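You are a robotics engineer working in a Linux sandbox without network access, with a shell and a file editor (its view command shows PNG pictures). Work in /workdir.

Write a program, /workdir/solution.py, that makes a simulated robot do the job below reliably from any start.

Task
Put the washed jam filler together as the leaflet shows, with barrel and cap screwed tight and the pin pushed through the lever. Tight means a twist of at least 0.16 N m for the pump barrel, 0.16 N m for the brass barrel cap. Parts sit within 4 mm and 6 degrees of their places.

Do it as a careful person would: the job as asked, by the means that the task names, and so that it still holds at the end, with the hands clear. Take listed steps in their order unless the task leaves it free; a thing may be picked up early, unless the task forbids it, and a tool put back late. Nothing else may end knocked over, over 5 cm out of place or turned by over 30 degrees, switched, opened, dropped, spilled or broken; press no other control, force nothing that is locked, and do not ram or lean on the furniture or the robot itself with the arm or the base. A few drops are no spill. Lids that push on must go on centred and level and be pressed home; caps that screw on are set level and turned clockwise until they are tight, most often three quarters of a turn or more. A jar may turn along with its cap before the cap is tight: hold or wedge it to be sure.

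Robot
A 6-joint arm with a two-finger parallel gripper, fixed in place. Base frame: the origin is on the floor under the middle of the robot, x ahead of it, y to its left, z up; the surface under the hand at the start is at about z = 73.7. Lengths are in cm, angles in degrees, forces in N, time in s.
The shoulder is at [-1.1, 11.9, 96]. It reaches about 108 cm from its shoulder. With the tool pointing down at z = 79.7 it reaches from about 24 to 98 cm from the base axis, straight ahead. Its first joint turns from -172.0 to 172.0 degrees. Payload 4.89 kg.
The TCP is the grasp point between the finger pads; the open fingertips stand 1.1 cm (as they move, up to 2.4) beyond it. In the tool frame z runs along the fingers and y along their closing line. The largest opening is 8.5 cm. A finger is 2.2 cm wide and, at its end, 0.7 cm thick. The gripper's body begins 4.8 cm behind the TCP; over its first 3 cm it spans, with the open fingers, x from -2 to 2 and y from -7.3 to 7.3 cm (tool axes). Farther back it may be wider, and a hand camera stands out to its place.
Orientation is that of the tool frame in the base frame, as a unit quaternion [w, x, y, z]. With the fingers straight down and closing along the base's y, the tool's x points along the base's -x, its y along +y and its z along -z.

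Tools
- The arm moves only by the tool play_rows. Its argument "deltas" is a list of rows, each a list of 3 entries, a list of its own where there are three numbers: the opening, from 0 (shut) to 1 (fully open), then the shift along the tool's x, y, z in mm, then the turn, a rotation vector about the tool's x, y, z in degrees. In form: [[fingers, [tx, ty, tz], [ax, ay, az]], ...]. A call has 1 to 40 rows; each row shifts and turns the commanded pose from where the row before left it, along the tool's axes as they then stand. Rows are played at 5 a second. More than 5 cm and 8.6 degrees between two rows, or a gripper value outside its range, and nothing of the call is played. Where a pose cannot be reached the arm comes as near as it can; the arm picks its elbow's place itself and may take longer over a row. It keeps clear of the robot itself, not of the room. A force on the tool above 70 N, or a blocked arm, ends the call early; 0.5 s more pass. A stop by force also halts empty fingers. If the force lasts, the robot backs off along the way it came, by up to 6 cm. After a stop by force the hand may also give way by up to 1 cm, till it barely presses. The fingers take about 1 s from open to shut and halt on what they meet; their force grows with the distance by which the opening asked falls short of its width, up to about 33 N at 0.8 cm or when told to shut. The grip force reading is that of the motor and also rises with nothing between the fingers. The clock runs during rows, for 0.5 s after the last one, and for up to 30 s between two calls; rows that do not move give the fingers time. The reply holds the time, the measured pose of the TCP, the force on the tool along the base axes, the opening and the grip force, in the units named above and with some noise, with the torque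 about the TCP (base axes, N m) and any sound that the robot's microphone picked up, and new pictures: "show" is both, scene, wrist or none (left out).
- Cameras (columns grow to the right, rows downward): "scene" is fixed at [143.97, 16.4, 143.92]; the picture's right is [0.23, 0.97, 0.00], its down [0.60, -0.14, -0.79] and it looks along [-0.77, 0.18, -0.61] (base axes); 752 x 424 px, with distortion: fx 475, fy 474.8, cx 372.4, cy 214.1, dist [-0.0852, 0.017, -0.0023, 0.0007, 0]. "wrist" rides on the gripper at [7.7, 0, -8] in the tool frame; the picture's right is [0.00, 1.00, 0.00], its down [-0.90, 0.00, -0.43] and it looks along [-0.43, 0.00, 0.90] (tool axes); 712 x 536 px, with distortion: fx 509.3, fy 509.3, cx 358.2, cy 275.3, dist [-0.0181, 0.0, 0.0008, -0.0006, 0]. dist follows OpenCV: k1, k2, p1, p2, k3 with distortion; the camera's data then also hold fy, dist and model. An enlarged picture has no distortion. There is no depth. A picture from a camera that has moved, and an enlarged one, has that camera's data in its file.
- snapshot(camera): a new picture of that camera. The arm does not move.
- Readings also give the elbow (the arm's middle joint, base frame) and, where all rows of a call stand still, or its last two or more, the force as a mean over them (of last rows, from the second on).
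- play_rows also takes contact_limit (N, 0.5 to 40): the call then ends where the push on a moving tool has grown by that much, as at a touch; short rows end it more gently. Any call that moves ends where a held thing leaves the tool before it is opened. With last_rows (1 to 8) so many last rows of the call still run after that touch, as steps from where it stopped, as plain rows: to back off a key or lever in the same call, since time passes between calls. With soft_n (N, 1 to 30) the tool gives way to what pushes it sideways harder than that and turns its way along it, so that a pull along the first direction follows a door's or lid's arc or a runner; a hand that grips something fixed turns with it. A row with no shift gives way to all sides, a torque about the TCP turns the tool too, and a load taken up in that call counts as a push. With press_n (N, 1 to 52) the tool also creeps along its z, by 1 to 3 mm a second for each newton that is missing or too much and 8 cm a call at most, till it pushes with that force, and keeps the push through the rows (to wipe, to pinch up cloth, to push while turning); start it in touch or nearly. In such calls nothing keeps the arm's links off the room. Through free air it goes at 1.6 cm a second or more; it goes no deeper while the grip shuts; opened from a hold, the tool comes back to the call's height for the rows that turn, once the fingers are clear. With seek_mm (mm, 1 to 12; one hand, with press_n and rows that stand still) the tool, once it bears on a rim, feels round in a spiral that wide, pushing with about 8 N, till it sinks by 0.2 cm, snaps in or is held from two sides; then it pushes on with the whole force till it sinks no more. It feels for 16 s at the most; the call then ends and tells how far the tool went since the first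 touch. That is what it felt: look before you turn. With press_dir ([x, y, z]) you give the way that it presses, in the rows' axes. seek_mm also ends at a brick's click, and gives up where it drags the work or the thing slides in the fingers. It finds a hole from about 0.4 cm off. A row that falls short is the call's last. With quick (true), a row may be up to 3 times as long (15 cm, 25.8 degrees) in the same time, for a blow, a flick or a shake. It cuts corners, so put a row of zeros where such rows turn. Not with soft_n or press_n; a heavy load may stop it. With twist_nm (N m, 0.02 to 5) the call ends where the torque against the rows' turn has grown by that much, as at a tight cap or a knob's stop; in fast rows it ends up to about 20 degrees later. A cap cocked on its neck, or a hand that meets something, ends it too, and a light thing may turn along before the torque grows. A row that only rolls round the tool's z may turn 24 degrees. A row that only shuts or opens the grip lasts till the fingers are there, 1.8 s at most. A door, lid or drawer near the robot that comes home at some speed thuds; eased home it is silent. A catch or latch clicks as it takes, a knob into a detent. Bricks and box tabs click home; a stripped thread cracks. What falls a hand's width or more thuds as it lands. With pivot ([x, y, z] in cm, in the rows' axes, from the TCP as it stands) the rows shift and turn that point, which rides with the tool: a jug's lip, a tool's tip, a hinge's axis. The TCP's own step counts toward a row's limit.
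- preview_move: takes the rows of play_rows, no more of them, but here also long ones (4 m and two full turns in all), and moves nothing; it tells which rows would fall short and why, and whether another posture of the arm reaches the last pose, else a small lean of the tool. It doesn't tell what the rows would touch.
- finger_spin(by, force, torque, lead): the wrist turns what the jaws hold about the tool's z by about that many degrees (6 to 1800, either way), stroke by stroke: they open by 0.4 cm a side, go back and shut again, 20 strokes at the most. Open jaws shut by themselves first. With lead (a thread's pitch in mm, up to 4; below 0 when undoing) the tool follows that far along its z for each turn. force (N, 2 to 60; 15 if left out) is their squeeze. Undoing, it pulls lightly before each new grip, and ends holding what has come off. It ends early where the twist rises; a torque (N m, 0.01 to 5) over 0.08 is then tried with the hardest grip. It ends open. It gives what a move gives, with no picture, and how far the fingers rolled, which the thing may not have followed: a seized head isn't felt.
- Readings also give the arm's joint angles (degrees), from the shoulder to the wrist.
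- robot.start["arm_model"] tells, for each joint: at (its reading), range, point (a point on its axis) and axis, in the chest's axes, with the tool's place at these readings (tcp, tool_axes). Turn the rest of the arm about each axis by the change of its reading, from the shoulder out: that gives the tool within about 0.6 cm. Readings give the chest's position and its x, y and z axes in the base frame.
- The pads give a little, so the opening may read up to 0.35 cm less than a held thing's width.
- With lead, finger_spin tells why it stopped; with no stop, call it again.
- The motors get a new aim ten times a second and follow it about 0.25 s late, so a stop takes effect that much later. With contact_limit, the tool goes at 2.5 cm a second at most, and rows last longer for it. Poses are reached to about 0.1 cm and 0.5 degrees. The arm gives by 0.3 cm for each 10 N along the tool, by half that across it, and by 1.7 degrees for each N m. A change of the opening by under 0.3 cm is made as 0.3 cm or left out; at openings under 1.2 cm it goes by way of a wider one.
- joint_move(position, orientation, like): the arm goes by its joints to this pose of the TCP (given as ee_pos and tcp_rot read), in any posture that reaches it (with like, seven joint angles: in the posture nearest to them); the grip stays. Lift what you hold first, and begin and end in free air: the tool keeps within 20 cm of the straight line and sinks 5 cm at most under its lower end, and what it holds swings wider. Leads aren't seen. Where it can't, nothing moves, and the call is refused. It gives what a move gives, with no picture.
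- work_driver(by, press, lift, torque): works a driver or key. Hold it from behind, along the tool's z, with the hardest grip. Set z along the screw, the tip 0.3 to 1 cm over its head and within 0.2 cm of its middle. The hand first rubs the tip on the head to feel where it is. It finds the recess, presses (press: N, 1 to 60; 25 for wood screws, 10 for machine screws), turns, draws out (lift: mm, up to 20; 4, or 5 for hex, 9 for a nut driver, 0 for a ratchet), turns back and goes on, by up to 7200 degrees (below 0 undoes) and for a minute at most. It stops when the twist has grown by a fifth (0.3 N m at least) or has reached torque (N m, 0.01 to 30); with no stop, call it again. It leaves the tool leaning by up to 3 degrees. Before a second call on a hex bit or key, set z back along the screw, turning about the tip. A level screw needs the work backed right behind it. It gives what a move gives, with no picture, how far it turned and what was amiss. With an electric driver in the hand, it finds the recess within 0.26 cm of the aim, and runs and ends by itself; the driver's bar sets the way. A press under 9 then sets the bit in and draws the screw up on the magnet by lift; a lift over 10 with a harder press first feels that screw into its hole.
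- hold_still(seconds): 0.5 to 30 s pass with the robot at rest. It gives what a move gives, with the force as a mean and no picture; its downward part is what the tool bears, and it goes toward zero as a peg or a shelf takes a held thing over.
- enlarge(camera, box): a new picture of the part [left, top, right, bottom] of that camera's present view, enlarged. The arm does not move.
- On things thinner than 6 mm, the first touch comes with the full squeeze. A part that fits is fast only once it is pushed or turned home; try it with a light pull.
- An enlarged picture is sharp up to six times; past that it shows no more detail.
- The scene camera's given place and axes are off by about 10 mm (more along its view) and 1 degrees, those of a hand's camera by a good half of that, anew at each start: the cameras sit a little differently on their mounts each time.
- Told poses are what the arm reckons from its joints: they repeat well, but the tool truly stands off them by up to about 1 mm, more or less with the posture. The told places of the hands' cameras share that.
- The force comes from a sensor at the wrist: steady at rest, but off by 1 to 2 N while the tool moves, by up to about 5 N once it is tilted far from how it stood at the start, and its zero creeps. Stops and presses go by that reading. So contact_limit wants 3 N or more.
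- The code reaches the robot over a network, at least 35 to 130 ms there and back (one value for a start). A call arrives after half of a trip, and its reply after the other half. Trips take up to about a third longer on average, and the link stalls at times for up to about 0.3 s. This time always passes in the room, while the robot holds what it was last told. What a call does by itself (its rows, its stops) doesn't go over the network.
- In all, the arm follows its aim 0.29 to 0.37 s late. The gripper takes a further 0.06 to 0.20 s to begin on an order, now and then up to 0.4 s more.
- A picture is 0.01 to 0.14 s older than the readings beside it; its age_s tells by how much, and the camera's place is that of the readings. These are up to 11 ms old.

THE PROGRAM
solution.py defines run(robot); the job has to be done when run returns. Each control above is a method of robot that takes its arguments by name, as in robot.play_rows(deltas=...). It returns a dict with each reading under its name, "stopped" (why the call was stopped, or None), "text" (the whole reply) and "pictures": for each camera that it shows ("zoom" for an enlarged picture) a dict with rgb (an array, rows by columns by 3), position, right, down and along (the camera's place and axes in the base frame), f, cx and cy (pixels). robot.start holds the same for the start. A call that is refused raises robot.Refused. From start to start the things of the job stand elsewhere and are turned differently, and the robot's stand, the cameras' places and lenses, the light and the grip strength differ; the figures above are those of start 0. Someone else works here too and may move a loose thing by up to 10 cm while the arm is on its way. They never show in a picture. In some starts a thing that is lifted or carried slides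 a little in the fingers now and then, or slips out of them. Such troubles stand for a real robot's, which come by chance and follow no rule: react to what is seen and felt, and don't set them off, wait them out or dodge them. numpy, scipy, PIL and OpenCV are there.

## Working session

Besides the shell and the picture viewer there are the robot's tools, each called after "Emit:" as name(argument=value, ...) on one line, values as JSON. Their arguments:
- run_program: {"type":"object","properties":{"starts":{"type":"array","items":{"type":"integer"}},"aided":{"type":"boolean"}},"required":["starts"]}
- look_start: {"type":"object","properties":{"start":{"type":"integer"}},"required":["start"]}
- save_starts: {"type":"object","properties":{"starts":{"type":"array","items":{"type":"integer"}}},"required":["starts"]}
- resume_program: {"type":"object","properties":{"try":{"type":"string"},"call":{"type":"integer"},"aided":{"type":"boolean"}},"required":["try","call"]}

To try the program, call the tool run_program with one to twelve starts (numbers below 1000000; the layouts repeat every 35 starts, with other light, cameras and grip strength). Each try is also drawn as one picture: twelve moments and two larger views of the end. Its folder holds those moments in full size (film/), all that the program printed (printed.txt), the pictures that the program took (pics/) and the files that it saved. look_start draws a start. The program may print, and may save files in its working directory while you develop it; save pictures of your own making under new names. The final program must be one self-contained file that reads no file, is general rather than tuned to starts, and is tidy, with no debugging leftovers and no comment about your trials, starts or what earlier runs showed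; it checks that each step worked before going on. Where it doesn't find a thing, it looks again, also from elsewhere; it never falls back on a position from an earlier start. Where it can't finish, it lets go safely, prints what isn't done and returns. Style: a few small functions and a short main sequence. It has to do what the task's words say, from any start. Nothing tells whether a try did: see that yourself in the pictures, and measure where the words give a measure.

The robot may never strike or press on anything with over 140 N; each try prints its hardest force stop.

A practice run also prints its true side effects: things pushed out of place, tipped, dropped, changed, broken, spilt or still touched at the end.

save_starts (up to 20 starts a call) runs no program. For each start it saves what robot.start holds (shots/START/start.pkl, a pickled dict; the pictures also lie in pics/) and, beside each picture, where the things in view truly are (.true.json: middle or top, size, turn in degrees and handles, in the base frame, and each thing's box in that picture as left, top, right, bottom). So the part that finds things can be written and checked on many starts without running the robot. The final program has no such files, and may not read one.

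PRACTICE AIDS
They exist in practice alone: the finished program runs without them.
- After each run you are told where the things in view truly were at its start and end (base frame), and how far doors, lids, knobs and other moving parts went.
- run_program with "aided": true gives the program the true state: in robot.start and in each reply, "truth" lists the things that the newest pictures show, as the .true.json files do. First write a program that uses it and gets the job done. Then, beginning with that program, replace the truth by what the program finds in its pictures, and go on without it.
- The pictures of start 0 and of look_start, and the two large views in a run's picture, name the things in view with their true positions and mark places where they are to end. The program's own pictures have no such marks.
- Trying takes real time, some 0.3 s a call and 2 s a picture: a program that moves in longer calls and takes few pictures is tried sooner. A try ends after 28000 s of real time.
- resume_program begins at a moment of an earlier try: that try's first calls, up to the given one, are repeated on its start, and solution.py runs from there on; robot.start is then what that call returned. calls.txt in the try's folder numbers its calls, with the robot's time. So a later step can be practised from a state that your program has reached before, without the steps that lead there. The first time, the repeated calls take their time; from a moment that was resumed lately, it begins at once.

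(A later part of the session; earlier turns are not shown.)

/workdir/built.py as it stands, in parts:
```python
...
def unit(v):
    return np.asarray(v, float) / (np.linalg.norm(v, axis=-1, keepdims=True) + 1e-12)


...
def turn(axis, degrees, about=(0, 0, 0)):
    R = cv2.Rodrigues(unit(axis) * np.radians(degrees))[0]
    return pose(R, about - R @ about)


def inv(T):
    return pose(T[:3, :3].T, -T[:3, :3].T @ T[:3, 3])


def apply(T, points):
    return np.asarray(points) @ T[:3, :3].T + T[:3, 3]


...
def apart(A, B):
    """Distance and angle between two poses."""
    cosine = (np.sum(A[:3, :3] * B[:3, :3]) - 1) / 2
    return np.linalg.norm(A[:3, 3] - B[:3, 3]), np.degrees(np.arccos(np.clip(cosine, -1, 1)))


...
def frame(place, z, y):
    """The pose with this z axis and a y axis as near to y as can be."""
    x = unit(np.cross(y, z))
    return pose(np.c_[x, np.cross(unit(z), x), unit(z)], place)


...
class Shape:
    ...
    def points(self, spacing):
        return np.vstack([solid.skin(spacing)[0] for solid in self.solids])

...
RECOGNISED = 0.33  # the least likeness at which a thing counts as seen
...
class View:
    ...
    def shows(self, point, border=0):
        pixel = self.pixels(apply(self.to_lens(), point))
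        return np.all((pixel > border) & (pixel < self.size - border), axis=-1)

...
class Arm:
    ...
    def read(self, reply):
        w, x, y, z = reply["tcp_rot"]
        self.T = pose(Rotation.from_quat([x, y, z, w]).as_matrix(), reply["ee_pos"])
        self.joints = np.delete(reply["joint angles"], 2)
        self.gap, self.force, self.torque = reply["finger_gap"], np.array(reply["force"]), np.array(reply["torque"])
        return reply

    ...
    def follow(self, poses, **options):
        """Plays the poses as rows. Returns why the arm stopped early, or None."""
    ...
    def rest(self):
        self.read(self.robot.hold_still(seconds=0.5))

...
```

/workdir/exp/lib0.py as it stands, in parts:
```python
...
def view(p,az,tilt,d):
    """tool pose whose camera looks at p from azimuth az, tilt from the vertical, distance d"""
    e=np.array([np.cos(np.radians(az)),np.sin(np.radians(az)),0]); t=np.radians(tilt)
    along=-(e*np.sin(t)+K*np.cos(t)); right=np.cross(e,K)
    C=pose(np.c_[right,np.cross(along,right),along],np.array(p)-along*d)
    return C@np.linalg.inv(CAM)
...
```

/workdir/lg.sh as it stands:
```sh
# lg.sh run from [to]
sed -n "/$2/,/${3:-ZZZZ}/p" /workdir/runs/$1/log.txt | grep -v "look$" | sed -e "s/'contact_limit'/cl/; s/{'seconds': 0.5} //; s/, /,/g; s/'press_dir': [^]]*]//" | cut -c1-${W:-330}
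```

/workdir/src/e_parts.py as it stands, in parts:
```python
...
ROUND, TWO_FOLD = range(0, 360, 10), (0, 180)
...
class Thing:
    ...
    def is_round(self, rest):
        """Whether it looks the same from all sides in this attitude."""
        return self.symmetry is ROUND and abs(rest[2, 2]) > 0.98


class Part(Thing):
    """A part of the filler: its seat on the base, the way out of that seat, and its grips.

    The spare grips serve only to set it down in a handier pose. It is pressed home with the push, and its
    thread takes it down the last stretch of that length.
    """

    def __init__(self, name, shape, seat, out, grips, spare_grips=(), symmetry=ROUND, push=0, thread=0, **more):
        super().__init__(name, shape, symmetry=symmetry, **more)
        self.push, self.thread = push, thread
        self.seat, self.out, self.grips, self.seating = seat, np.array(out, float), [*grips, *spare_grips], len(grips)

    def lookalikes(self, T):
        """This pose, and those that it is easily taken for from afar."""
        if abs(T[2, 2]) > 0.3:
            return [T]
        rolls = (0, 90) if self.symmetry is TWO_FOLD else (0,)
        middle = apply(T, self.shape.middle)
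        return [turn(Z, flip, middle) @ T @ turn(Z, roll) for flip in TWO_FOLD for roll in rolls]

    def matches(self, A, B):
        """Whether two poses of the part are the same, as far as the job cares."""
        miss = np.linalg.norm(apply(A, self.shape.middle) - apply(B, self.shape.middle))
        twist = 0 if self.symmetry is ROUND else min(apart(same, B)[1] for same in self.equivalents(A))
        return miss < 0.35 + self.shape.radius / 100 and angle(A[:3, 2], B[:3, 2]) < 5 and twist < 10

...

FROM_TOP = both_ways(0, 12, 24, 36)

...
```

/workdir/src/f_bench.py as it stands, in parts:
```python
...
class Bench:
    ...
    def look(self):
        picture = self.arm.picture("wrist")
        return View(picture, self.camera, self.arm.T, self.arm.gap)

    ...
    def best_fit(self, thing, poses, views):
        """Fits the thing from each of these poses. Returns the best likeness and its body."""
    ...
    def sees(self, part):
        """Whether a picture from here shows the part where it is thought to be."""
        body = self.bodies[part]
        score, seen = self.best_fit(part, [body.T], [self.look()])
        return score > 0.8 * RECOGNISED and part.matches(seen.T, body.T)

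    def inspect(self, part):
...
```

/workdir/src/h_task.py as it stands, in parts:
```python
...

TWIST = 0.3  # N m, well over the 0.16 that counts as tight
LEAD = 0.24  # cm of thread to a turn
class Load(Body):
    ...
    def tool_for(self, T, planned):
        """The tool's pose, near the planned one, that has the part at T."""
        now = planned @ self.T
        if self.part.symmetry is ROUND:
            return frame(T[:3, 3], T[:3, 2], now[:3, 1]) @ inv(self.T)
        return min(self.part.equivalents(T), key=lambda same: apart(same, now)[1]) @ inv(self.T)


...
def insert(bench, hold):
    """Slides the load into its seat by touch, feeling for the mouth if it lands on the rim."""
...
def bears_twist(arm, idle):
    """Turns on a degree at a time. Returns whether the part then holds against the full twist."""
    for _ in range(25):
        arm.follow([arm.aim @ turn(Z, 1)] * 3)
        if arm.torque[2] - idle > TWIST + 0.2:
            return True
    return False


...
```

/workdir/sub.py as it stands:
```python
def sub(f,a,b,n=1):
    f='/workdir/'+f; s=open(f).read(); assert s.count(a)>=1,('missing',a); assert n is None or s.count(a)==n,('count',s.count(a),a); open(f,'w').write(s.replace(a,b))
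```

View /workdir/v/a.png

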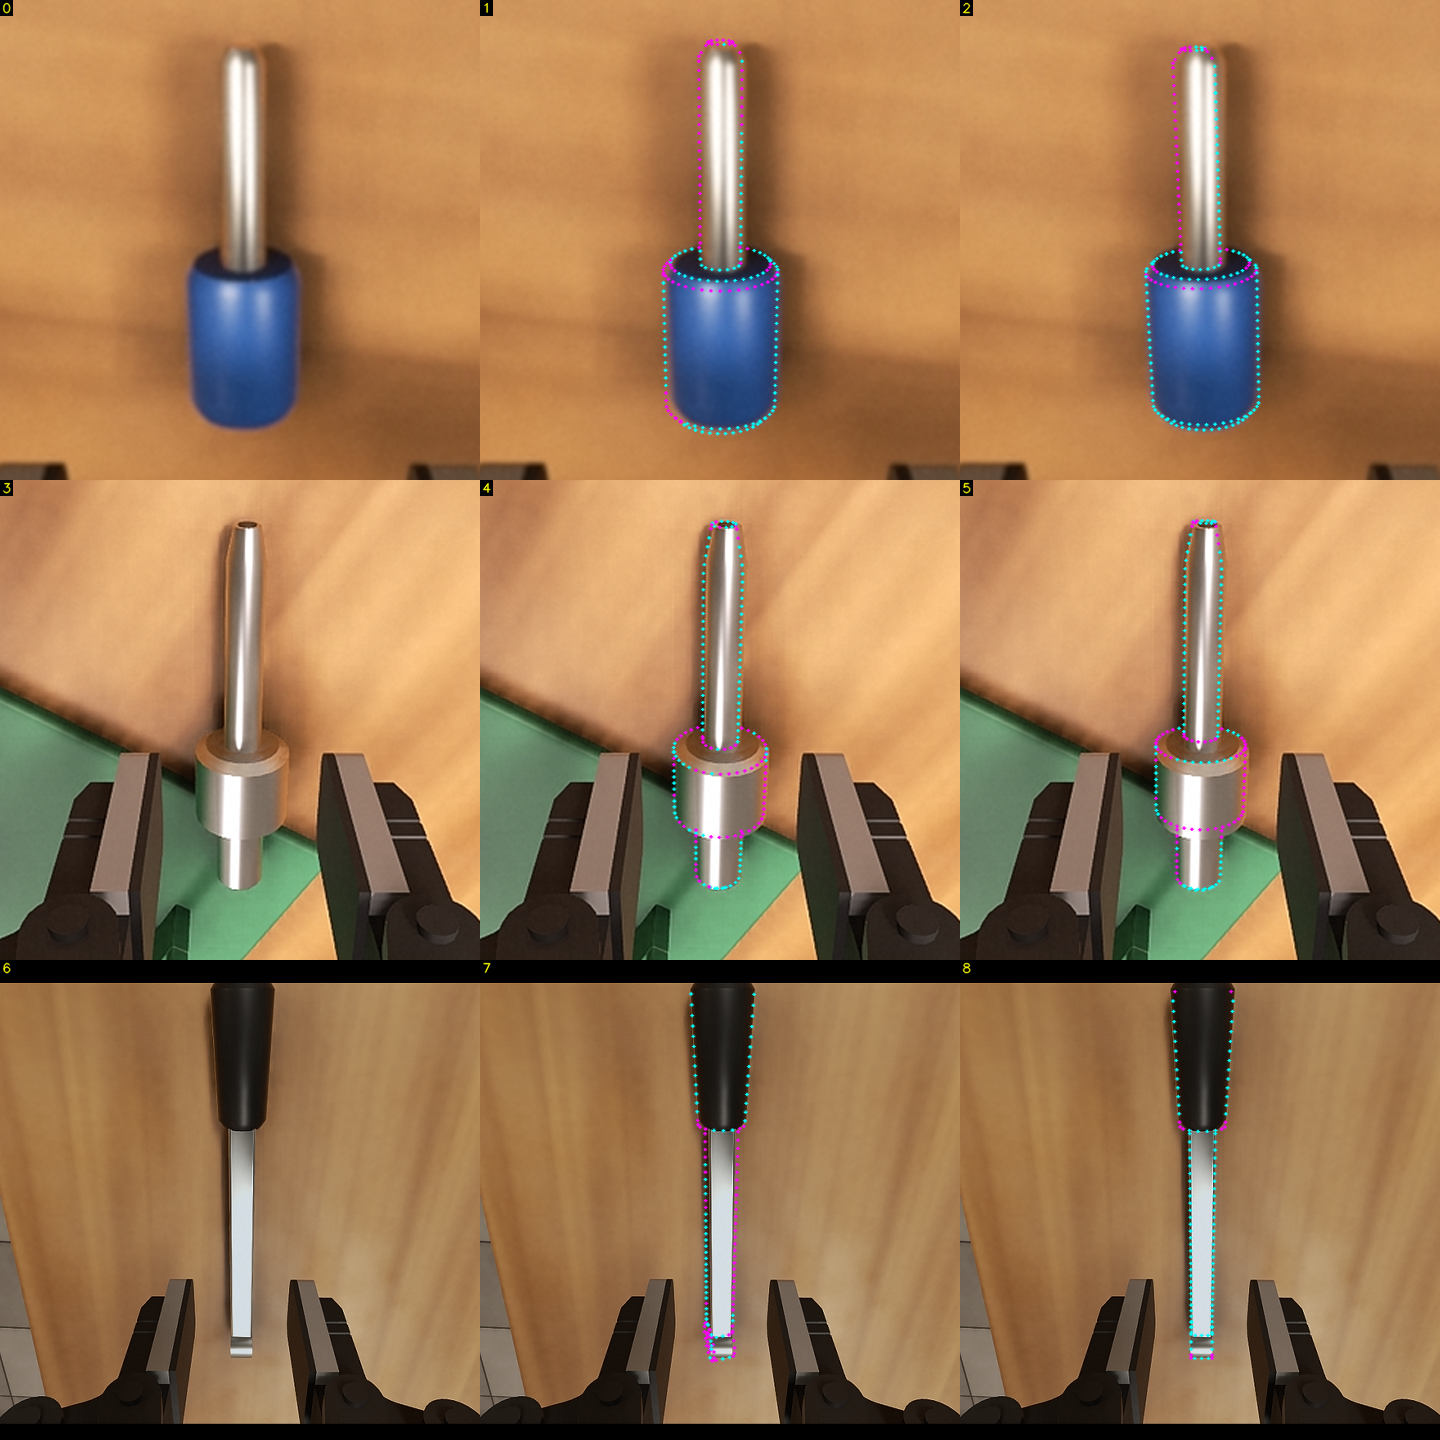

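```bash
cd /workdir && cp -r src /tmp/src_017 && cat > /tmp/e1.py <<'E'
import sys; sys.path.insert(0,'/workdir')
from sub import sub
s=open('src/e_parts.py').read()
a=s.index('    def lookalikes(self, T):'); b=s.index('FROM_TOP = ')
s=s[:a].rstrip()+'\n\n\n'+s[b:]
s=s.replace('''        return self.symmetry is ROUND and abs(rest[2, 2]) > 0.98
''','''        return self.symmetry is ROUND and abs(rest[2, 2]) > 0.98

    def lookalikes(self, T):
        """This pose, and those that it is easily taken for from afar."""
        if abs(T[2, 2]) > 0.3:
            return [T]
        rolls = (0, 90) if self.symmetry is TWO_FOLD else (0,)
        middle = apply(T, self.shape.middle)
        return [turn(Z, flip, middle) @ T @ turn(Z, roll) for flip in TWO_FOLD for roll in rolls]

    def equivalents(self, T):
        """All poses that are the same as this one, given the thing's symmetry."""
        if self.symmetry is ROUND and abs(T[2, 2]) < 0.98:
            T = frame(T[:3, 3], T[:3, 2], np.cross(Z, T[:3, 2]))
        return [T @ turn(Z, roll) for roll in self.symmetry]

    def nearest(self, T, other):
        """Of all poses that are the same as T, the one that is turned most like the other."""
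        if self.symmetry is ROUND:
            return frame(T[:3, 3], T[:3, 2], other[:3, 1])
        return min(self.equivalents(T), key=lambda same: apart(same, other)[1])

    def matches(self, A, B, view=None):
        """Whether two poses are the same as far as the job cares. A single view can't judge depth."""
        a, b = (apply(T, self.shape.points(1.0)) for T in (A, self.nearest(B, A)))
        misses = b - a if view is None else np.cross(b - a, unit(a - view.told[:3, 3]))[view.shows(a)]
        return len(misses) > 0 and np.mean(np.linalg.norm(misses, axis=1)) < 0.3
''')
open('src/e_parts.py','w').write(s)

sub('src/f_bench.py','''        body = self.bodies[part]
        score, seen = self.best_fit(part, [body.T], [self.look()])
        return score > 0.8 * RECOGNISED and part.matches(seen.T, body.T)
''','''        T, view = self.bodies[part].T, self.look()
        score, seen = self.best_fit(part, [T], [view])
        return score > 0.8 * RECOGNISED and part.matches(T, seen.T, view)
''')
sub('src/h_task.py','''        now = planned @ self.T
        if self.part.symmetry is ROUND:
            return frame(T[:3, 3], T[:3, 2], now[:3, 1]) @ inv(self.T)
        return min(self.part.equivalents(T), key=lambda same: apart(same, now)[1]) @ inv(self.T)
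''','''        return self.part.nearest(T, planned @ self.T) @ inv(self.T)
''')
sub('src/h_task.py','TWIST = 0.3  #','TWIST = 0.28  #')
sub('src/h_task.py','> TWIST + 0.2:','> TWIST:')
sub('src/h_task.py','    for _ in range(25):\n        arm.follow([arm.aim @ turn(Z, 1)]','    for _ in range(35):\n        arm.follow([arm.aim @ turn(Z, 1)]')
E
python3 /tmp/e1.py && ./build.sh exp/debug.py
```

```text
1624 solution.py
```

Emit:
run_program(starts=[1,3,5,8,10,12,14,16], aided=true)

```text
start 1: the program ran to its end; ended at 955 s after 452 calls; force stops 0; side effects: none; picture: runs/018_start1/film.png
truly, at the start (base frame, cm): jam filler base middle [68.5, -43.6, 83.8], turned -91.0 degrees; black drip pan middle [74.6, -63.7, 75.6], turned -167.0 degrees; filling nozzle middle [58.4, -0.6, 75.8], turned 135.0 degrees; red valve middle [50.7, -46.4, 76.3], turned -97.0 degrees; pump spring middle [63.9, -64.2, 76.5], turned 135.0 degrees; white piston middle [72.1, -74.0, 77.5], turned 49.0 degrees; pump lever middle [60.3, -14.9, 76.9], turned -16.0 degrees; pivot pin middle [65.8, -5.8, 75.5], turned 104.0 degrees; jam hopper middle [82.4, -25.5, 81.2], turned -87.0 degrees; orange hopper lid middle [77.1, -8.0, 76.3], turned -88.0 degrees; pump barrel middle [54.8, -61.2, 77.1], turned -72.0 degrees; brass barrel cap middle [60.8, -83.4, 75.5], turned 171.0 degrees; green drying rack middle [59.5, -17.3, 76.0], turned -97.0 degrees
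truly, at the end (base frame, cm): jam filler base middle [68.5, -43.7, 83.8], turned -91.0 degrees; black drip pan middle [58.7, -45.5, 77.0], turned -90.0 degrees; filling nozzle middle [60.5, -45.6, 79.1], turned -94.0 degrees; white piston middle [68.8, -45.7, 88.3], turned 53.0 degrees; pump lever middle [68.8, -45.5, 91.7], turned -92.0 degrees; pivot pin middle [68.1, -38.2, 91.7], turned -90.0 degrees; jam hopper middle [78.3, -45.8, 86.7], turned -100.0 degrees; orange hopper lid middle [78.3, -45.8, 93.6], turned -114.0 degrees; pump barrel middle [68.9, -45.7, 84.2], turned 151.0 degrees; brass barrel cap middle [68.9, -45.7, 87.5], turned -172.0 degrees; green hopper stand middle [82.4, -25.5, 75.4], turned -87.0 degrees; jam filler leaflet middle [91.6, -74.4, 87.9], turned -95.0 degrees; green drying rack middle [59.5, -17.3, 76.0], turned -97.0 degrees

start 3: the program ran to its end; ended at 1182 s after 495 calls; force stops 0; side effects: none; picture: runs/018_start3/film.png
truly, at the start (base frame, cm): jam filler base middle [17.1, 73.0, 83.3], turned -173.0 degrees; black drip pan middle [-6.0, 84.7, 75.0], turned 142.0 degrees; filling nozzle middle [33.8, 92.2, 75.3], turned -70.0 degrees; red valve middle [3.7, 77.7, 75.7], turned 137.0 degrees; pump spring middle [4.0, 62.5, 75.9], turned 154.0 degrees; white piston middle [-2.8, 75.2, 77.0], turned 86.0 degrees; pump lever middle [49.5, 77.6, 75.4], turned -157.0 degrees; pivot pin middle [56.8, 87.6, 74.9], turned 16.0 degrees; jam hopper middle [43.0, 54.4, 78.4], turned 49.0 degrees; orange hopper lid middle [54.6, 61.8, 75.8], turned 109.0 degrees; pump barrel middle [-4.2, 65.7, 76.6], turned -111.0 degrees; brass barrel cap middle [-17.0, 75.6, 75.0], turned -29.0 degrees
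truly, at the end (base frame, cm): jam filler base middle [17.1, 73.1, 83.3], turned -174.0 degrees; black drip pan middle [14.0, 82.5, 76.2], turned -173.0 degrees; filling nozzle middle [14.2, 80.8, 78.5], turned -174.0 degrees; white piston middle [15.2, 72.5, 87.8], turned 77.0 degrees; pump lever middle [15.4, 72.4, 91.2], turned -173.0 degrees; pivot pin middle [22.5, 74.2, 91.2], turned -167.0 degrees; jam hopper middle [16.2, 63.0, 86.1], turned 160.0 degrees; orange hopper lid middle [16.2, 63.0, 93.1], turned 138.0 degrees; pump barrel middle [15.1, 72.5, 83.7], turned 103.0 degrees; brass barrel cap middle [15.1, 72.5, 86.9], turned -58.0 degrees; green hopper stand middle [36.0, 64.0, 74.8], turned -169.0 degrees; jam filler leaflet middle [-15.5, 50.3, 87.4], turned 177.0 degrees; green drying rack middle [41.3, 80.4, 75.4], turned -176.0 degrees

start 5: the program ran to its end; ended at 1145 s after 527 calls; force stops 0; side effects: none; picture: runs/018_start5/film.png
truly, at the start (base frame, cm): jam filler base middle [36.3, 58.8, 82.8], turned 177.0 degrees; black drip pan middle [-2.5, 55.3, 74.6], turned -97.0 degrees; filling nozzle middle [56.7, 60.5, 75.4], turned -5.0 degrees; red valve middle [8.4, 64.7, 75.3], turned -94.0 degrees; pump spring middle [6.5, 51.2, 75.5], turned -130.0 degrees; white piston middle [18.7, 46.5, 76.5], turned 149.0 degrees; pump lever middle [78.9, 59.6, 75.0], turned -46.0 degrees; pivot pin middle [68.5, 74.1, 74.5], turned -96.0 degrees; jam hopper middle [52.8, 41.7, 80.2], turned 169.0 degrees; orange hopper lid middle [74.1, 42.1, 75.3], turned 4.0 degrees; pump barrel middle [15.1, 60.0, 76.1], turned 87.0 degrees; brass barrel cap middle [13.0, 74.4, 74.5], turned -72.0 degrees; jam filler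 leaflet middle [4.7, 33.7, 86.9], turned 173.0 degrees; green hopper stand middle [52.8, 41.7, 74.4], turned 169.0 degrees
truly, at the end (base frame, cm): jam filler base middle [36.3, 58.8, 82.8], turned 177.0 degrees; black drip pan middle [34.8, 68.6, 75.8], turned 177.0 degrees; filling nozzle middle [34.8, 66.9, 78.1], turned 176.0 degrees; white piston middle [34.3, 58.5, 87.3], turned 147.0 degrees; pump lever middle [34.5, 58.5, 90.7], turned 177.0 degrees; pivot pin middle [41.9, 59.0, 90.7], turned 177.0 degrees; jam hopper middle [33.8, 49.0, 85.7], turned -179.0 degrees; orange hopper lid middle [33.8, 49.0, 92.6], turned 27.0 degrees; pump barrel middle [34.3, 58.5, 83.2], turned 180.0 degrees; brass barrel cap middle [34.3, 58.5, 86.5], turned -93.0 degrees; jam filler leaflet middle [3.4, 34.7, 86.9], turned 173.0 degrees

start 8: the program ran to its end; ended at 1094 s after 464 calls; force stops 0; side effects: none; picture: runs/018_start8/film.png
truly, at the start (base frame, cm): jam filler base middle [33.5, 65.5, 83.4], turned 180.0 degrees; black drip pan middle [8.0, 55.9, 75.2], turned 137.0 degrees; filling nozzle middle [53.0, 71.2, 75.4], turned -62.0 degrees; red valve middle [20.5, 62.5, 75.9], turned 60.0 degrees; pump spring middle [13.0, 70.8, 76.1], turned -23.0 degrees; white piston middle [0.4, 68.4, 77.1], turned -161.0 degrees; pump lever middle [76.2, 62.1, 75.6], turned -21.0 degrees; pivot pin middle [78.7, 75.1, 75.1], turned -62.0 degrees; jam hopper middle [40.7, 40.3, 80.3], turned -22.0 degrees; orange hopper lid middle [75.1, 47.9, 75.9], turned -172.0 degrees; pump barrel middle [-3.2, 57.3, 76.7], turned 146.0 degrees; brass barrel cap middle [19.9, 82.0, 75.1], turned -43.0 degrees; jam filler leaflet middle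 [4.2, 36.2, 87.5], turned 177.0 degrees
truly, at the end (base frame, cm): jam filler base middle [33.5, 65.5, 83.4], turned 180.0 degrees; black drip pan middle [31.6, 75.2, 76.4], turned 180.0 degrees; filling nozzle middle [31.5, 73.5, 78.7], turned 179.0 degrees; white piston middle [31.5, 65.1, 87.9], turned 171.0 degrees; pump lever middle [31.8, 65.2, 91.3], turned 180.0 degrees; pivot pin middle [39.0, 66.0, 91.3], turned -179.0 degrees; jam hopper middle [31.6, 55.7, 86.3], turned 2.0 degrees; orange hopper lid middle [31.5, 55.6, 93.2], turned -143.0 degrees; pump barrel middle [31.5, 65.2, 83.8], turned -55.0 degrees; brass barrel cap middle [31.5, 65.2, 87.1], turned -44.0 degrees; jam filler leaflet middle [4.0, 36.3, 87.5], turned 177.0 degrees

start 10: the program ran to its end; ended at 0 s after 0 calls; force stops 0; side effects: none; picture: runs/018_start10/film.png
truly, at the start (base frame, cm): jam filler base middle [59.1, 51.7, 82.2], turned -41.0 degrees; black drip pan middle [35.0, 57.7, 73.9], turned 50.0 degrees; filling nozzle middle [80.4, 47.0, 74.2], turned 56.0 degrees; red valve middle [38.7, 50.9, 74.6], turned 3.0 degrees; pump spring middle [47.0, 73.3, 74.8], turned -41.0 degrees; white piston middle [24.5, 54.6, 75.8], turned -162.0 degrees; pump lever middle [96.0, 22.0, 74.0], turned 23.0 degrees; pivot pin middle [75.7, 24.5, 73.8], turned 12.0 degrees; jam hopper middle [45.0, 23.7, 79.0], turned 83.0 degrees; orange hopper lid middle [73.7, 8.4, 74.7], turned 112.0 degrees; pump barrel middle [34.9, 75.4, 75.5], turned 60.0 degrees; brass barrel cap middle [43.3, 63.3, 73.9], turned -12.0 degrees; green hopper stand middle [52.4, 22.3, 73.7], turned 115.0 degrees
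truly, at the end (base frame, cm): jam filler base middle [59.1, 51.7, 82.2], turned -41.0 degrees; black drip pan middle [35.0, 57.7, 73.9], turned 50.0 degrees; filling nozzle middle [80.4, 47.0, 74.2], turned 56.0 degrees; red valve middle [38.7, 50.9, 74.6], turned 3.0 degrees; pump spring middle [47.0, 73.3, 74.8], turned -41.0 degrees; white piston middle [24.5, 54.6, 75.8], turned -162.0 degrees; pump lever middle [96.0, 22.0, 74.0], turned 23.0 degrees; pivot pin middle [75.7, 24.5, 73.8], turned 12.0 degrees; jam hopper middle [45.0, 23.7, 79.0], turned 83.0 degrees; orange hopper lid middle [73.7, 8.4, 74.7], turned 112.0 degrees; pump barrel middle [34.9, 75.4, 75.5], turned 60.0 degrees; brass barrel cap middle [43.3, 63.3, 73.9], turned -12.0 degrees; green hopper stand middle [52.4, 22.3, 73.7], turned 115.0 degrees
 line 1023, in travel
    way = self.route(joints)
  File "solution.py", line 1017, in route
    raise Failed("there is no clear way for the arm")
<run_path>.Failed: there is no clear way for the arm

start 12: the program ran to its end; ended at 208 s after 114 calls; force stops 0; side effects: none; picture: runs/018_start12/film.png
truly, at the start (base frame, cm): jam filler base middle [34.7, 65.2, 83.2], turned 177.0 degrees; black drip pan middle [14.5, 58.2, 74.9], turned -1.0 degrees; filling nozzle middle [49.7, 75.2, 75.2], turned -10.0 degrees; red valve middle [9.8, 74.5, 75.6], turned -138.0 degrees; pump spring middle [5.7, 65.9, 75.8], turned -108.0 degrees; white piston middle [14.8, 85.0, 76.9], turned -19.0 degrees; pump lever middle [69.7, 78.1, 75.3], turned -156.0 degrees; pivot pin middle [55.4, 85.2, 74.8], turned 71.0 degrees; jam hopper middle [53.9, 41.8, 80.0], turned 84.0 degrees; orange hopper lid middle [77.7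, 44.8, 75.7], turned 179.0 degrees; pump barrel middle [18.8, 72.7, 76.5], turned 156.0 degrees; brass barrel cap middle [7.5, 83.0, 74.9], turned -178.0 degrees; green hopper stand middle [54.8, 55.9, 74.7], turned 174.0 degrees
truly, at the end (base frame, cm): jam filler base middle [34.7, 65.2, 83.2], turned 177.0 degrees; black drip pan middle [22.0, 62.6, 74.9], turned -1.0 degrees; filling nozzle middle [49.7, 75.2, 75.2], turned -10.0 degrees; red valve middle [9.8, 74.5, 75.6], turned -138.0 degrees; pump spring middle [5.7, 65.9, 75.8], turned -108.0 degrees; white piston middle [14.8, 85.0, 76.9], turned -19.0 degrees; pump lever middle [69.7, 78.1, 75.3], turned -156.0 degrees; pivot pin middle [55.4, 85.2, 74.8], turned 71.0 degrees; jam hopper middle [53.9, 41.8, 80.0], turned 84.0 degrees; orange hopper lid middle [77.7, 44.8, 75.7], turned 179.0 degrees; pump barrel middle [18.8, 72.7, 76.5], turned 156.0 degrees; brass barrel cap middle [7.5, 83.0, 74.9], turned -178.0 degrees; jam filler leaflet middle [7.8, 41.3, 87.3], turned 173.0 degrees; green hopper stand middle [54.8, 55.9, 74.7], turned 174.0 degrees; green drying rack middle [61.1, 73.1, 75.3], turned 174.0 degrees
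 - t
                                 ~^^^^^^^^^
  File "solution.py", line 1554, in mount
    raise Failed(f"the {part.name} could not be fitted")
<run_path>.Failed: the drip pan could not be fitted

start 14: the program ran to its end; ended at 1006 s after 643 calls; force stops 0; side effects: none; picture: runs/018_start14/film.png
truly, at the start (base frame, cm): jam filler base middle [31.4, 77.5, 83.2], turned -178.0 degrees; black drip pan middle [-9.0, 70.5, 75.0], turned 159.0 degrees; filling nozzle middle [28.9, 52.5, 75.2], turned 16.0 degrees; red valve middle [1.2, 88.4, 75.7], turned 137.0 degrees; pump spring middle [11.8, 80.3, 75.9], turned -111.0 degrees; white piston middle [11.5, 87.7, 76.9], turned -116.0 degrees; pump lever middle [70.7, 75.1, 75.4], turned 155.0 degrees; pivot pin middle [62.9, 85.8, 75.4], turned 117.0 degrees; jam hopper middle [40.8, 47.7, 80.1], turned -174.0 degrees; orange hopper lid middle [59.2, 49.1, 75.7], turned -92.0 degrees; pump barrel middle [11.5, 70.1, 76.5], turned -175.0 degrees; brass barrel cap middle [0.3, 81.6, 74.9], turned -162.0 degrees; jam filler leaflet middle [0.9, 48.1, 87.3], turned 179.0 degrees
truly, at the end (base frame, cm): jam filler base middle [31.4, 77.5, 83.2], turned -178.0 degrees; black drip pan middle [29.0, 87.0, 76.4], turned -179.0 degrees; filling nozzle middle [28.9, 52.5, 75.2], turned 16.0 degrees; red valve middle [1.2, 88.4, 75.7], turned 137.0 degrees; pump spring middle [11.8, 80.3, 75.9], turned -111.0 degrees; white piston middle [11.5, 87.7, 76.9], turned -116.0 degrees; pump lever middle [70.7, 75.1, 75.4], turned 155.0 degrees; pivot pin middle [62.9, 85.8, 75.4], turned 117.0 degrees; jam hopper middle [40.8, 47.7, 80.1], turned -174.0 degrees; orange hopper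 lid middle [59.2, 49.1, 75.7], turned -92.0 degrees; pump barrel middle [11.5, 70.1, 76.5], turned -175.0 degrees; brass barrel cap middle [0.3, 81.6, 74.9], turned -162.0 degrees; green hopper stand middle [45.9, 62.9, 74.8], turned 179.0 degrees; jam filler leaflet middle [0.9, 48.1, 87.3], turned 179.0 degrees; green drying rack middle [59.4, 80.6, 75.4], turned 164.0 degrees
 - t
                                 ~^^^^^^^^^
  File "solution.py", line 1554, in mount
    raise Failed(f"the {part.name} could not be fitted")
<run_path>.Failed: the drip pan could not be fitted

start 16: the program ran to its end; ended at 1023 s after 472 calls; force stops 0; side effects: none; picture: runs/018_start16/film.png
truly, at the start (base frame, cm): jam filler base middle [22.5, 72.6, 83.9], turned -1.0 degrees; black drip pan middle [2.3, 60.8, 75.7], turned -146.0 degrees; filling nozzle middle [46.7, 91.1, 75.9], turned -97.0 degrees; red valve middle [35.6, 79.9, 76.4], turned -176.0 degrees; pump spring middle [20.0, 93.5, 76.6], turned 124.0 degrees; white piston middle [-1.2, 70.3, 77.6], turned -72.0 degrees; pump lever middle [60.0, 75.0, 76.1], turned -10.0 degrees; pivot pin middle [36.9, 71.9, 75.6], turned -152.0 degrees; jam hopper middle [41.7, 57.3, 80.8], turned 21.0 degrees; orange hopper lid middle [59.6, 56.0, 76.4], turned -119.0 degrees; pump barrel middle [5.1, 90.9, 77.2], turned -150.0 degrees; brass barrel cap middle [1.2, 81.6, 75.6], turned 102.0 degrees
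truly, at the end (base frame, cm): jam filler base middle [22.5, 72.6, 83.9], turned -1.0 degrees; black drip pan middle [24.3, 62.7, 76.9], turned 179.0 degrees; filling nozzle middle [24.3, 64.5, 79.2], turned -178.0 degrees; white piston middle [24.4, 72.8, 88.4], turned -90.0 degrees; pump lever middle [24.3, 72.9, 91.8], turned -1.0 degrees; pivot pin middle [17.0, 72.2, 91.8], turned 1.0 degrees; jam hopper middle [24.7, 82.3, 86.8], turned 44.0 degrees; orange hopper lid middle [24.8, 82.3, 93.7], turned -86.0 degrees; pump barrel middle [24.5, 72.9, 84.3], turned -4.0 degrees; brass barrel cap middle [24.5, 72.9, 87.6], turned 87.0 degrees; jam filler leaflet middle [-15.6, 48.3, 88.0], turned -180.0 degrees
~~~~~~~~~^^^^^^^^^^^^^^^^^^^^^^^^
  File "solution.py", line 1361, in take_hold
    raise Failed(f"the {part.name} is no longer where it was")
<run_path>.Failed: the leaflet is no longer where it was
```

```bash
cd /workdir; cat > sm.sh <<'E'
# summary of runs: sm.sh 018
for r in /workdir/runs/$1_start*; do echo "## $(basename $r)"; grep -E "^==|Trying|Failed|Stopped|SLID|seek_mm|stopover|NONE|ound:|Error" $r/log.txt | sed -E 's/ after call / /; s/^ *(#[0-9]+).*seek_mm.*g[0-9.]+\/[0-9.]+ /\1 SEEK /; s/^ plan.*(stopover|NONE).*/\1/; s/Trying again: the //; s/is no longer where it was/gone/' | cut -c1-110 | uniq -c | sed -E 's/^ *1 //; s/^ *([0-9]+) /\1x /; s/== //' | tr '\n' '|'; echo; done
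E
chmod +x sm.sh; ./sm.sh 018; for s in 1 3 5 8 12 14 16; do sed -n '1,/== pan/p' runs/018_start$s/log.txt | grep "^ fit" | awk '{printf "%s %s ", $2,$3}'; echo; done
```

```text
## 018_start1
pan 30|   held 0.77 [-0.11  0.01  0.03] [ 0.   0.2 -0.1] SLID 0.78 [-0.25  0.05  0.19] [ 0.3 -0.6  0.1] 0.4s|nozzle 49|nozzle gone.|valve 103|spring 123|   held 0.80 [-0.01  0.05  0.05] [ 0. -0.  0.] SLID 0.83 [-0.38  0.05  0.48] [ 0.1 -0.5  0. ] 0.3s|barrel 143|2x stopover|piston 254|cap 274|stopover|lever 367|pin 387|hopper 410|lid 431|
## 018_start10
    raise Failed("there is no clear way for the arm")|<run_path>.Failed: there is no clear way for the arm|
## 018_start12
pan 30|drip pan gone.|stopover|fingers missed the drip pan.|stopover|fingers missed the drip pan.|stopover|fingers missed the drip pan.|stopover|fingers missed the drip pan.|stopover|fingers missed the drip pan.|stopover|fingers missed the drip pan.|stopover|fingers missed the drip pan.|stopover|fingers missed the drip pan.|    raise Failed(f"the {part.name} could not be fitted")|<run_path>.Failed: the drip pan could not be fitted|
## 018_start14
pan 30|drip pan does not sit well in the fingers.|arm did not arrive (stopped in row 1: the held thing left the tool; the commanded pose is now the measured one|7x drip pan was not found.|    raise Failed(f"the {part.name} could not be fitted")|<run_path>.Failed: the drip pan could not be fitted|
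## 018_start16
pan 30|nozzle 49|fingers missed the nozzle.|NONE|valve 110|spring 129|   held 0.75 [-0.04  0.05  0.02] [ 0.  0. -0.] SLID 0.76 [-0.34  0.04  0.15] [  0.  -10.4  -0. ] 0.4s|#149 SEEK the tool went since the first touch: [-0.22, 0.15, -0.64] hardest press of base, trunk or arm so far|barrel 153|stopover|piston 282|cap 302|lever 379|pin 401|hopper 422|lid 443|    raise Failed(f"the {part.name} gone")|<run_path>.Failed: the leaflet gone|
## 018_start3
pan 30|#49 SEEK the tool went since the first touch: [0.0, 0.05, -0.38] stopped in row 8: it sank and bears again, or|nozzle 53|valve 74|spring 94|   held 0.79 [ 0.04 -0.05 -0.03] [-0.  -0.1  0. ] SLID 0.79 [-0.19 -0.03  0.1 ] [-0.1 -5.3 -0. ] 0.4s|barrel 114|stopover|barrel gone.|2x stopover|piston 264|cap 284|lever 360|   held 0.84 [ 0.08 -0.09  0.09] [ 0.  -0.5 -0.3] SLID 0.85 [ 0.1  -0.12  0.9 ] [-0.1  7.8 -0. ] 0.4s|pin 380|stopover|fingers missed the pin.|stopover|fingers missed the pin.|stopover|fingers missed the pin.|stopover|hopper 453|lid 474|
## 018_start5
pan 30|nozzle 50|valve 72|spring 92|spring did not come up.|   held 0.79 [ 0.07  0.03 -0.  ] [ 0.  -0.1 -0. ] SLID 0.83 [0.01 0.02 0.06] [ 0.  -3.3  0. ] 0.3s|barrel 125|stopover|piston 216|cap 236|lever 319|fingers missed the lever.|arm did not arrive (stopped in row 6: the held thing left the tool; the commanded pose is now the measured one|NONE|2x stopover|lever gone.|pin 427|stopover|hopper 471|lid 492|
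## 018_start8
pan 30|nozzle 51|valve 78|spring 97|   held 0.81 [0.05 0.   0.08] [ 0. -0.  0.] SLID 0.81 [-0.21 -0.05  0.41] [-0.1 -3.4 -0. ] 0.4s|barrel 117|stopover|piston 229|cap 249|lever 321|lever gone.|   held 0.85 [ 0.02  0.02 -0.04] [ 0.1  0.3 -0.3] SLID 0.91 [-0.11  0.02  0.78] [ 0.   7.2 -0.3] 0.5s|pin 349|NONE|2x stopover|hopper 408|lid 429|
base 0.79 leaflet 0.90 rack 0.71 hopper 0.82 stand 0.11 lid 0.90 cap 0.85 pan 0.79 valve 0.88 lever 0.79 pin 0.60 piston 0.75 barrel 0.71 nozzle 0.32 spring 0.79 
base 0.69 leaflet 0.70 rack 0.72 hopper 0.71 stand 0.86 lid 0.91 cap 0.85 pan 0.74 valve 0.74 lever 0.80 pin 0.67 piston 0.75 barrel 0.57 nozzle 0.58 spring 0.73 
base 0.78 leaflet 0.77 rack 0.74 hopper 0.76 stand 0.14 lid 0.88 cap 0.89 pan 0.64 valve 0.79 lever 0.69 pin 0.66 piston 0.75 barrel 0.62 nozzle 0.47 spring 0.75 
base 0.75 leaflet 0.89 rack 0.78 hopper 0.81 stand 0.96 lid 0.93 cap 0.84 pan 0.73 valve 0.78 lever 0.66 pin 0.76 piston 0.82 barrel 0.69 nozzle 0.49 spring 0.83 
base 0.74 leaflet 0.83 rack 0.73 hopper 0.78 stand 0.90 lid 0.89 cap 0.84 pan 0.66 valve 0.77 lever 0.64 pin 0.52 piston 0.75 barrel 0.55 nozzle 0.29 spring 0.82 
base 0.59 leaflet 0.58 rack 0.72 hopper 0.80 stand 0.92 lid 0.90 cap 0.87 pan 0.70 valve 0.79 lever 0.73 pin 0.63 piston 0.76 barrel 0.60 nozzle 0.48 spring 0.81 
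base 0.69 leaflet 0.76 rack 0.80 hopper 0.84 stand 0.92 lid 0.93 cap 0.83 pan 0.74 valve 0.69 lever 0.69 pin 0.62 piston 0.77 barrel 0.16 nozzle 0.70 spring 0.70 
```

```bash
cd /workdir && W=210 ./lg.sh 018_start14 "== pan" | head -34; echo; W=190 ./lg.sh 018_start12 "== pan" | head -34
```

```text
== pan after call 30
  #31 t65 play13  p[-8.45,66.64,87.9] F[0.4,0.7,-0.4] M[-0.1,0.06,0.01] g8.51/0.1 
  #33 t69 play15  p[-12.87,70.52,87.98] F[0.0,-0.5,-0.2] M[0.08,0.0,-0.01] g8.51/0.1 
 fit pan 0.79 [-8.94 70.49 75.  ] z[0.01 0.01 1.  ] [32,34]
 plan 0.1s cost 0.3 open 7.6 tilt 0 q[ 91.  46.  83. 129.  90.  22.] cost 0.8 open 7.6 tilt 0 q[ 67.  72.  27. 100.  90. -25.] [-0.   -0.    2.74] 
  #35 t71 play3  p[-12.87,70.52,87.99] F[0.04,-0.42,-0.08] M[0.08,-0.03,-0.01] g7.65/0.1 
  #36 t74 play11  p[-8.93,70.59,81.82] F[0.0,0.0,-0.5] M[-0.01,-0.01,0.0] g7.65/0.0 
 fit pan 0.77 [-8.95 70.53 75.  ] z[0.   0.01 1.  ] [37]
  #38 t77 play11 {cl: 5} p[-9.03,70.39,76.82] F[0.0,-0.3,0.0] M[0.04,0.01,0.01] g7.65/0.1 
 fit pan 0.78 [-8.93 70.59 74.97] z[0.01 0.01 1.  ] [39]
  #40 t79 play3  p[-9.02,70.4,76.85] F[0.1,-0.34,0.18] M[0.06,0.01,0.01] g5.6/36.6 
  #41 t82 play8 {cl: 15} p[-8.92,70.42,79.86] F[-0.1,0.2,-1.0] M[-0.03,-0.01,-0.01] g5.6/37.0 
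   held 0.75 [-0.11  0.05 -0.  ] [ 0. -0.  0.] loose 0.75 [-0.24  0.14  0.25] [ 0.3  0.  -0. ] 0.4s
  #43 t96 play34  p[29.11,86.8,79.54] F[0.5,-0.2,-0.2] M[0.01,0.07,0.0] g5.12/0.8 
Trying again: the drip pan does not sit well in the fingers.
  #45 t97 hold0 p[29.11,86.81,79.59] F[0.12,-0.26,-0.54] M[0.03,0.03,-0.01] g0.0/30.5 
 fit pan 0.00 None []
 fit pan 0.00 None []
  #46 t99 play8  p[29.08,86.73,80.0] F[0.1,0.1,-0.8] M[-0.04,0.03,-0.02] g0.0/30.7 stopped in row 1: the held thing left the tool; the commanded pose is now the measured one
Trying again: the arm did not arrive (stopped in row 1: the held thing left the tool; the commanded pose is now the measured one).
  #47 t102 play10  p[25.9,71.94,107.41] F[-0.1,-0.1,-1.2] M[-0.03,0.01,0.01] g0.0/31.1 
  #48 t105 play3  p[25.9,71.94,107.4] F[0.11,-0.07,-0.9] M[0.0,0.04,0.0] g8.51/0.1 
  #50 t107 play6  p[41.88,69.91,106.25] F[-0.4,0.4,-0.4] M[-0.06,-0.06,0.0] g8.51/0.0 
  #52 t109 play6  p[59.52,66.81,104.54] F[-0.3,0.1,-0.3] M[-0.01,-0.05,-0.01] g8.51/0.0 
  #54 t111 play7  p[64.84,46.3,107.46] F[0.2,0.5,-0.8] M[-0.09,0.05,0.01] g8.51/0.1 
  #56 t114 play7  p[44.83,44.95,107.42] F[0.3,0.1,-0.9] M[-0.03,0.06,0.0] g8.51/0.1 
  #58 t116 play7  p[25.47,43.9,107.43] F[0.6,-0.1,-0.6] M[-0.01,0.09,0.0] g8.51/0.1 
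  #60 t118 play6  p[6.4,43.47,107.46] F[0.3,-1.1,-1.0] M[0.12,0.04,-0.01] g8.51/0.0 
  #62 t120 play6  p[-12.68,43.98,107.42] F[0.5,-0.3,-0.8] M[0.03,0.06,0.0] g8.51/0.1 
  #64 t123 play10  p[-12.25,71.93,107.38] F[0.2,-0.5,-0.5] M[0.06,0.03,0.0] g8.51/0.1 
  #66 t125 play6  p[6.87,71.6,107.38] F[-0.2,-0.2,-1.4] M[-0.02,-0.01,0.01] g8.51/0.0 
 fit pan 0.05 [63.73 72.01 75.09] z[0. 0. 1.] [49,51,53,55,57,59,61,63,65,67]
  #68 t130 play3  p[6.02,67.04,106.3] F[0.3,0.3,-1.1] M[-0.06,0.05,-0.01] g8.51/0.0 
  #70 t132 play6  p[23.64,68.06,106.18] F[0.2,0.0,-0.7] M[-0.02,0.02,0.0] g8.51/0.1 

== pan after call 30
  #31 t66 play9  p[16.34,54.81,87.85] F[0.7,0.2,0.6] M[-0.02,0.09,0.02] g8.5/0.2 
  #33 t70 play15  p[10.78,56.94,87.82] F[0.3,0.0,0.2] M[0.01,0.04,-0.01] g8.5/0.1 
 fit pan 0.64 [14.43 58.25 75.04] z[0. 0. 1.] [32,34]
 plan 0.1s cost 0.2 open 7.6 tilt 0 q[ 69.  33. 109. 141.  90. -21.] cost 0.8 open 7.6 tilt 0 q[ 60.  54.  65. 119.  90. -27.] [-0.   -0.    2.49] 
  #35 t72 play3  p[10.79,56.94,87.82] F[0.39,-0.08,0.31] M[0.06,0.05,0.0] g7.63/0.0 
  #36 t75 play11  p[14.45,58.23,81.58] F[0.3,0.0,0.7] M[0.0,0.03,0.01] g7.63/0.1 
 fit pan 0.03 [14.7  57.8  75.04] z[0. 0. 1.] [37]
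Trying again: the drip pan is no longer where it was.
  #38 t77 play3  p[13.67,54.47,87.93] F[0.8,0.4,0.5] M[-0.07,0.11,0.0] g7.63/0.1 
  #39 t78 play3  p[13.68,54.48,87.93] F[0.84,0.25,0.15] M[-0.05,0.1,0.0] g8.5/0.1 
  #41 t82 play15  p[10.83,59.58,87.86] F[0.3,-0.4,0.6] M[0.05,0.03,0.0] g8.5/0.0 
 fit pan 0.01 [14.5  58.3  75.05] z[0. 0. 1.] [40,42]
 fit pan 0.50 [23.48 62.57 75.12] z[-0.  0.  1.] [42]
  #43 t84 play4  p[19.86,63.93,87.91] F[-0.1,-0.2,0.5] M[0.03,-0.02,-0.01] g8.5/0.0 
  #45 t88 play15  p[22.71,58.81,88.01] F[0.3,0.0,0.1] M[-0.03,0.05,0.0] g8.5/0.0 
 fit pan 0.37 [23.81 62.54 75.07] z[-0.  0.  1.] [44,46]
 plan 0.8s cost 1.1 open 8.5 tilt 0 q[ 62.  39.  98. 137.  90.  65.] cost 1.1 open 8.5 tilt 0 q[ 90.  47.  82. 129.  90.  90.] [-0.    0.    2.06] stopover
  #47 t93 play12  p[23.82,62.56,81.24] F[0.5,-0.3,-0.2] M[0.06,0.07,0.01] g8.5/0.1 
 fit pan 0.36 [23.52 62.47 75.07] z[-0.  0.  1.] [48]
  #49 t96 play12 {cl: 5} p[23.83,62.54,76.2] F[0.1,0.1,0.9] M[-0.01,0.01,0.01] g8.5/0.1 
 fit pan 0.32 [23.2  62.51 75.04] z[-0.  0.  1.] [50]
  #51 t98 play7  p[23.84,62.54,81.19] F[0.5,0.0,-0.5] M[0.0,0.07,-0.02] g8.5/0.0 
Trying again: the fingers missed the drip pan.
  #52 t100 play3  p[19.91,62.57,87.91] F[0.2,0.1,0.5] M[0.0,0.03,-0.02] g8.5/0.1 
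  #54 t103 play15  p[24.49,58.74,87.88] F[0.1,0.1,0.6] M[-0.02,0.03,-0.01] g8.5/0.1 
 fit pan 0.33 [23.82 62.48 75.07] z[-0.  0.  1.] [53,55]
 plan 0.8s cost 1.1 open 8.5 tilt 0 q[ 62.  39.  98. 137.  90.  65.] cost 1.1 open 8.5 tilt 0 q[ 90.  47.  82. 129.  90.  90.] [-0.    0.    2.06] stopover
  #56 t108 play16  p[23.78,62.49,81.24] F[0.9,-0.4,1.1] M[0.06,0.13,0.0] g8.5/0.1 
 fit pan 0.33 [23.51 62.44 75.06] z[-0.  0.  1.] [57]
  #58 t112 play12 {cl: 5} p[23.77,62.49,76.21] F[0.1,-0.2,0.5] M[0.03,0.04,0.03] g8.5/0.0 
 fit pan 0.37 [23.11 62.54 75.08] z[-0.  0.  1.] [59]
  #60 t114 play6  p[23.78,62.49,81.18] F[0.1,0.0,0.0] M[0.01,0.0,-0.02] g8.5/0.1 
Trying again: the fingers missed the drip pan.
```

```bash
cd /workdir && python3 exp/rep.py 018_start12 .6 42 44 46 && cp v/a.png v/b.png && python3 exp/rep.py 018_start14 .6 42 44 -49
```

```text
(no output)
```

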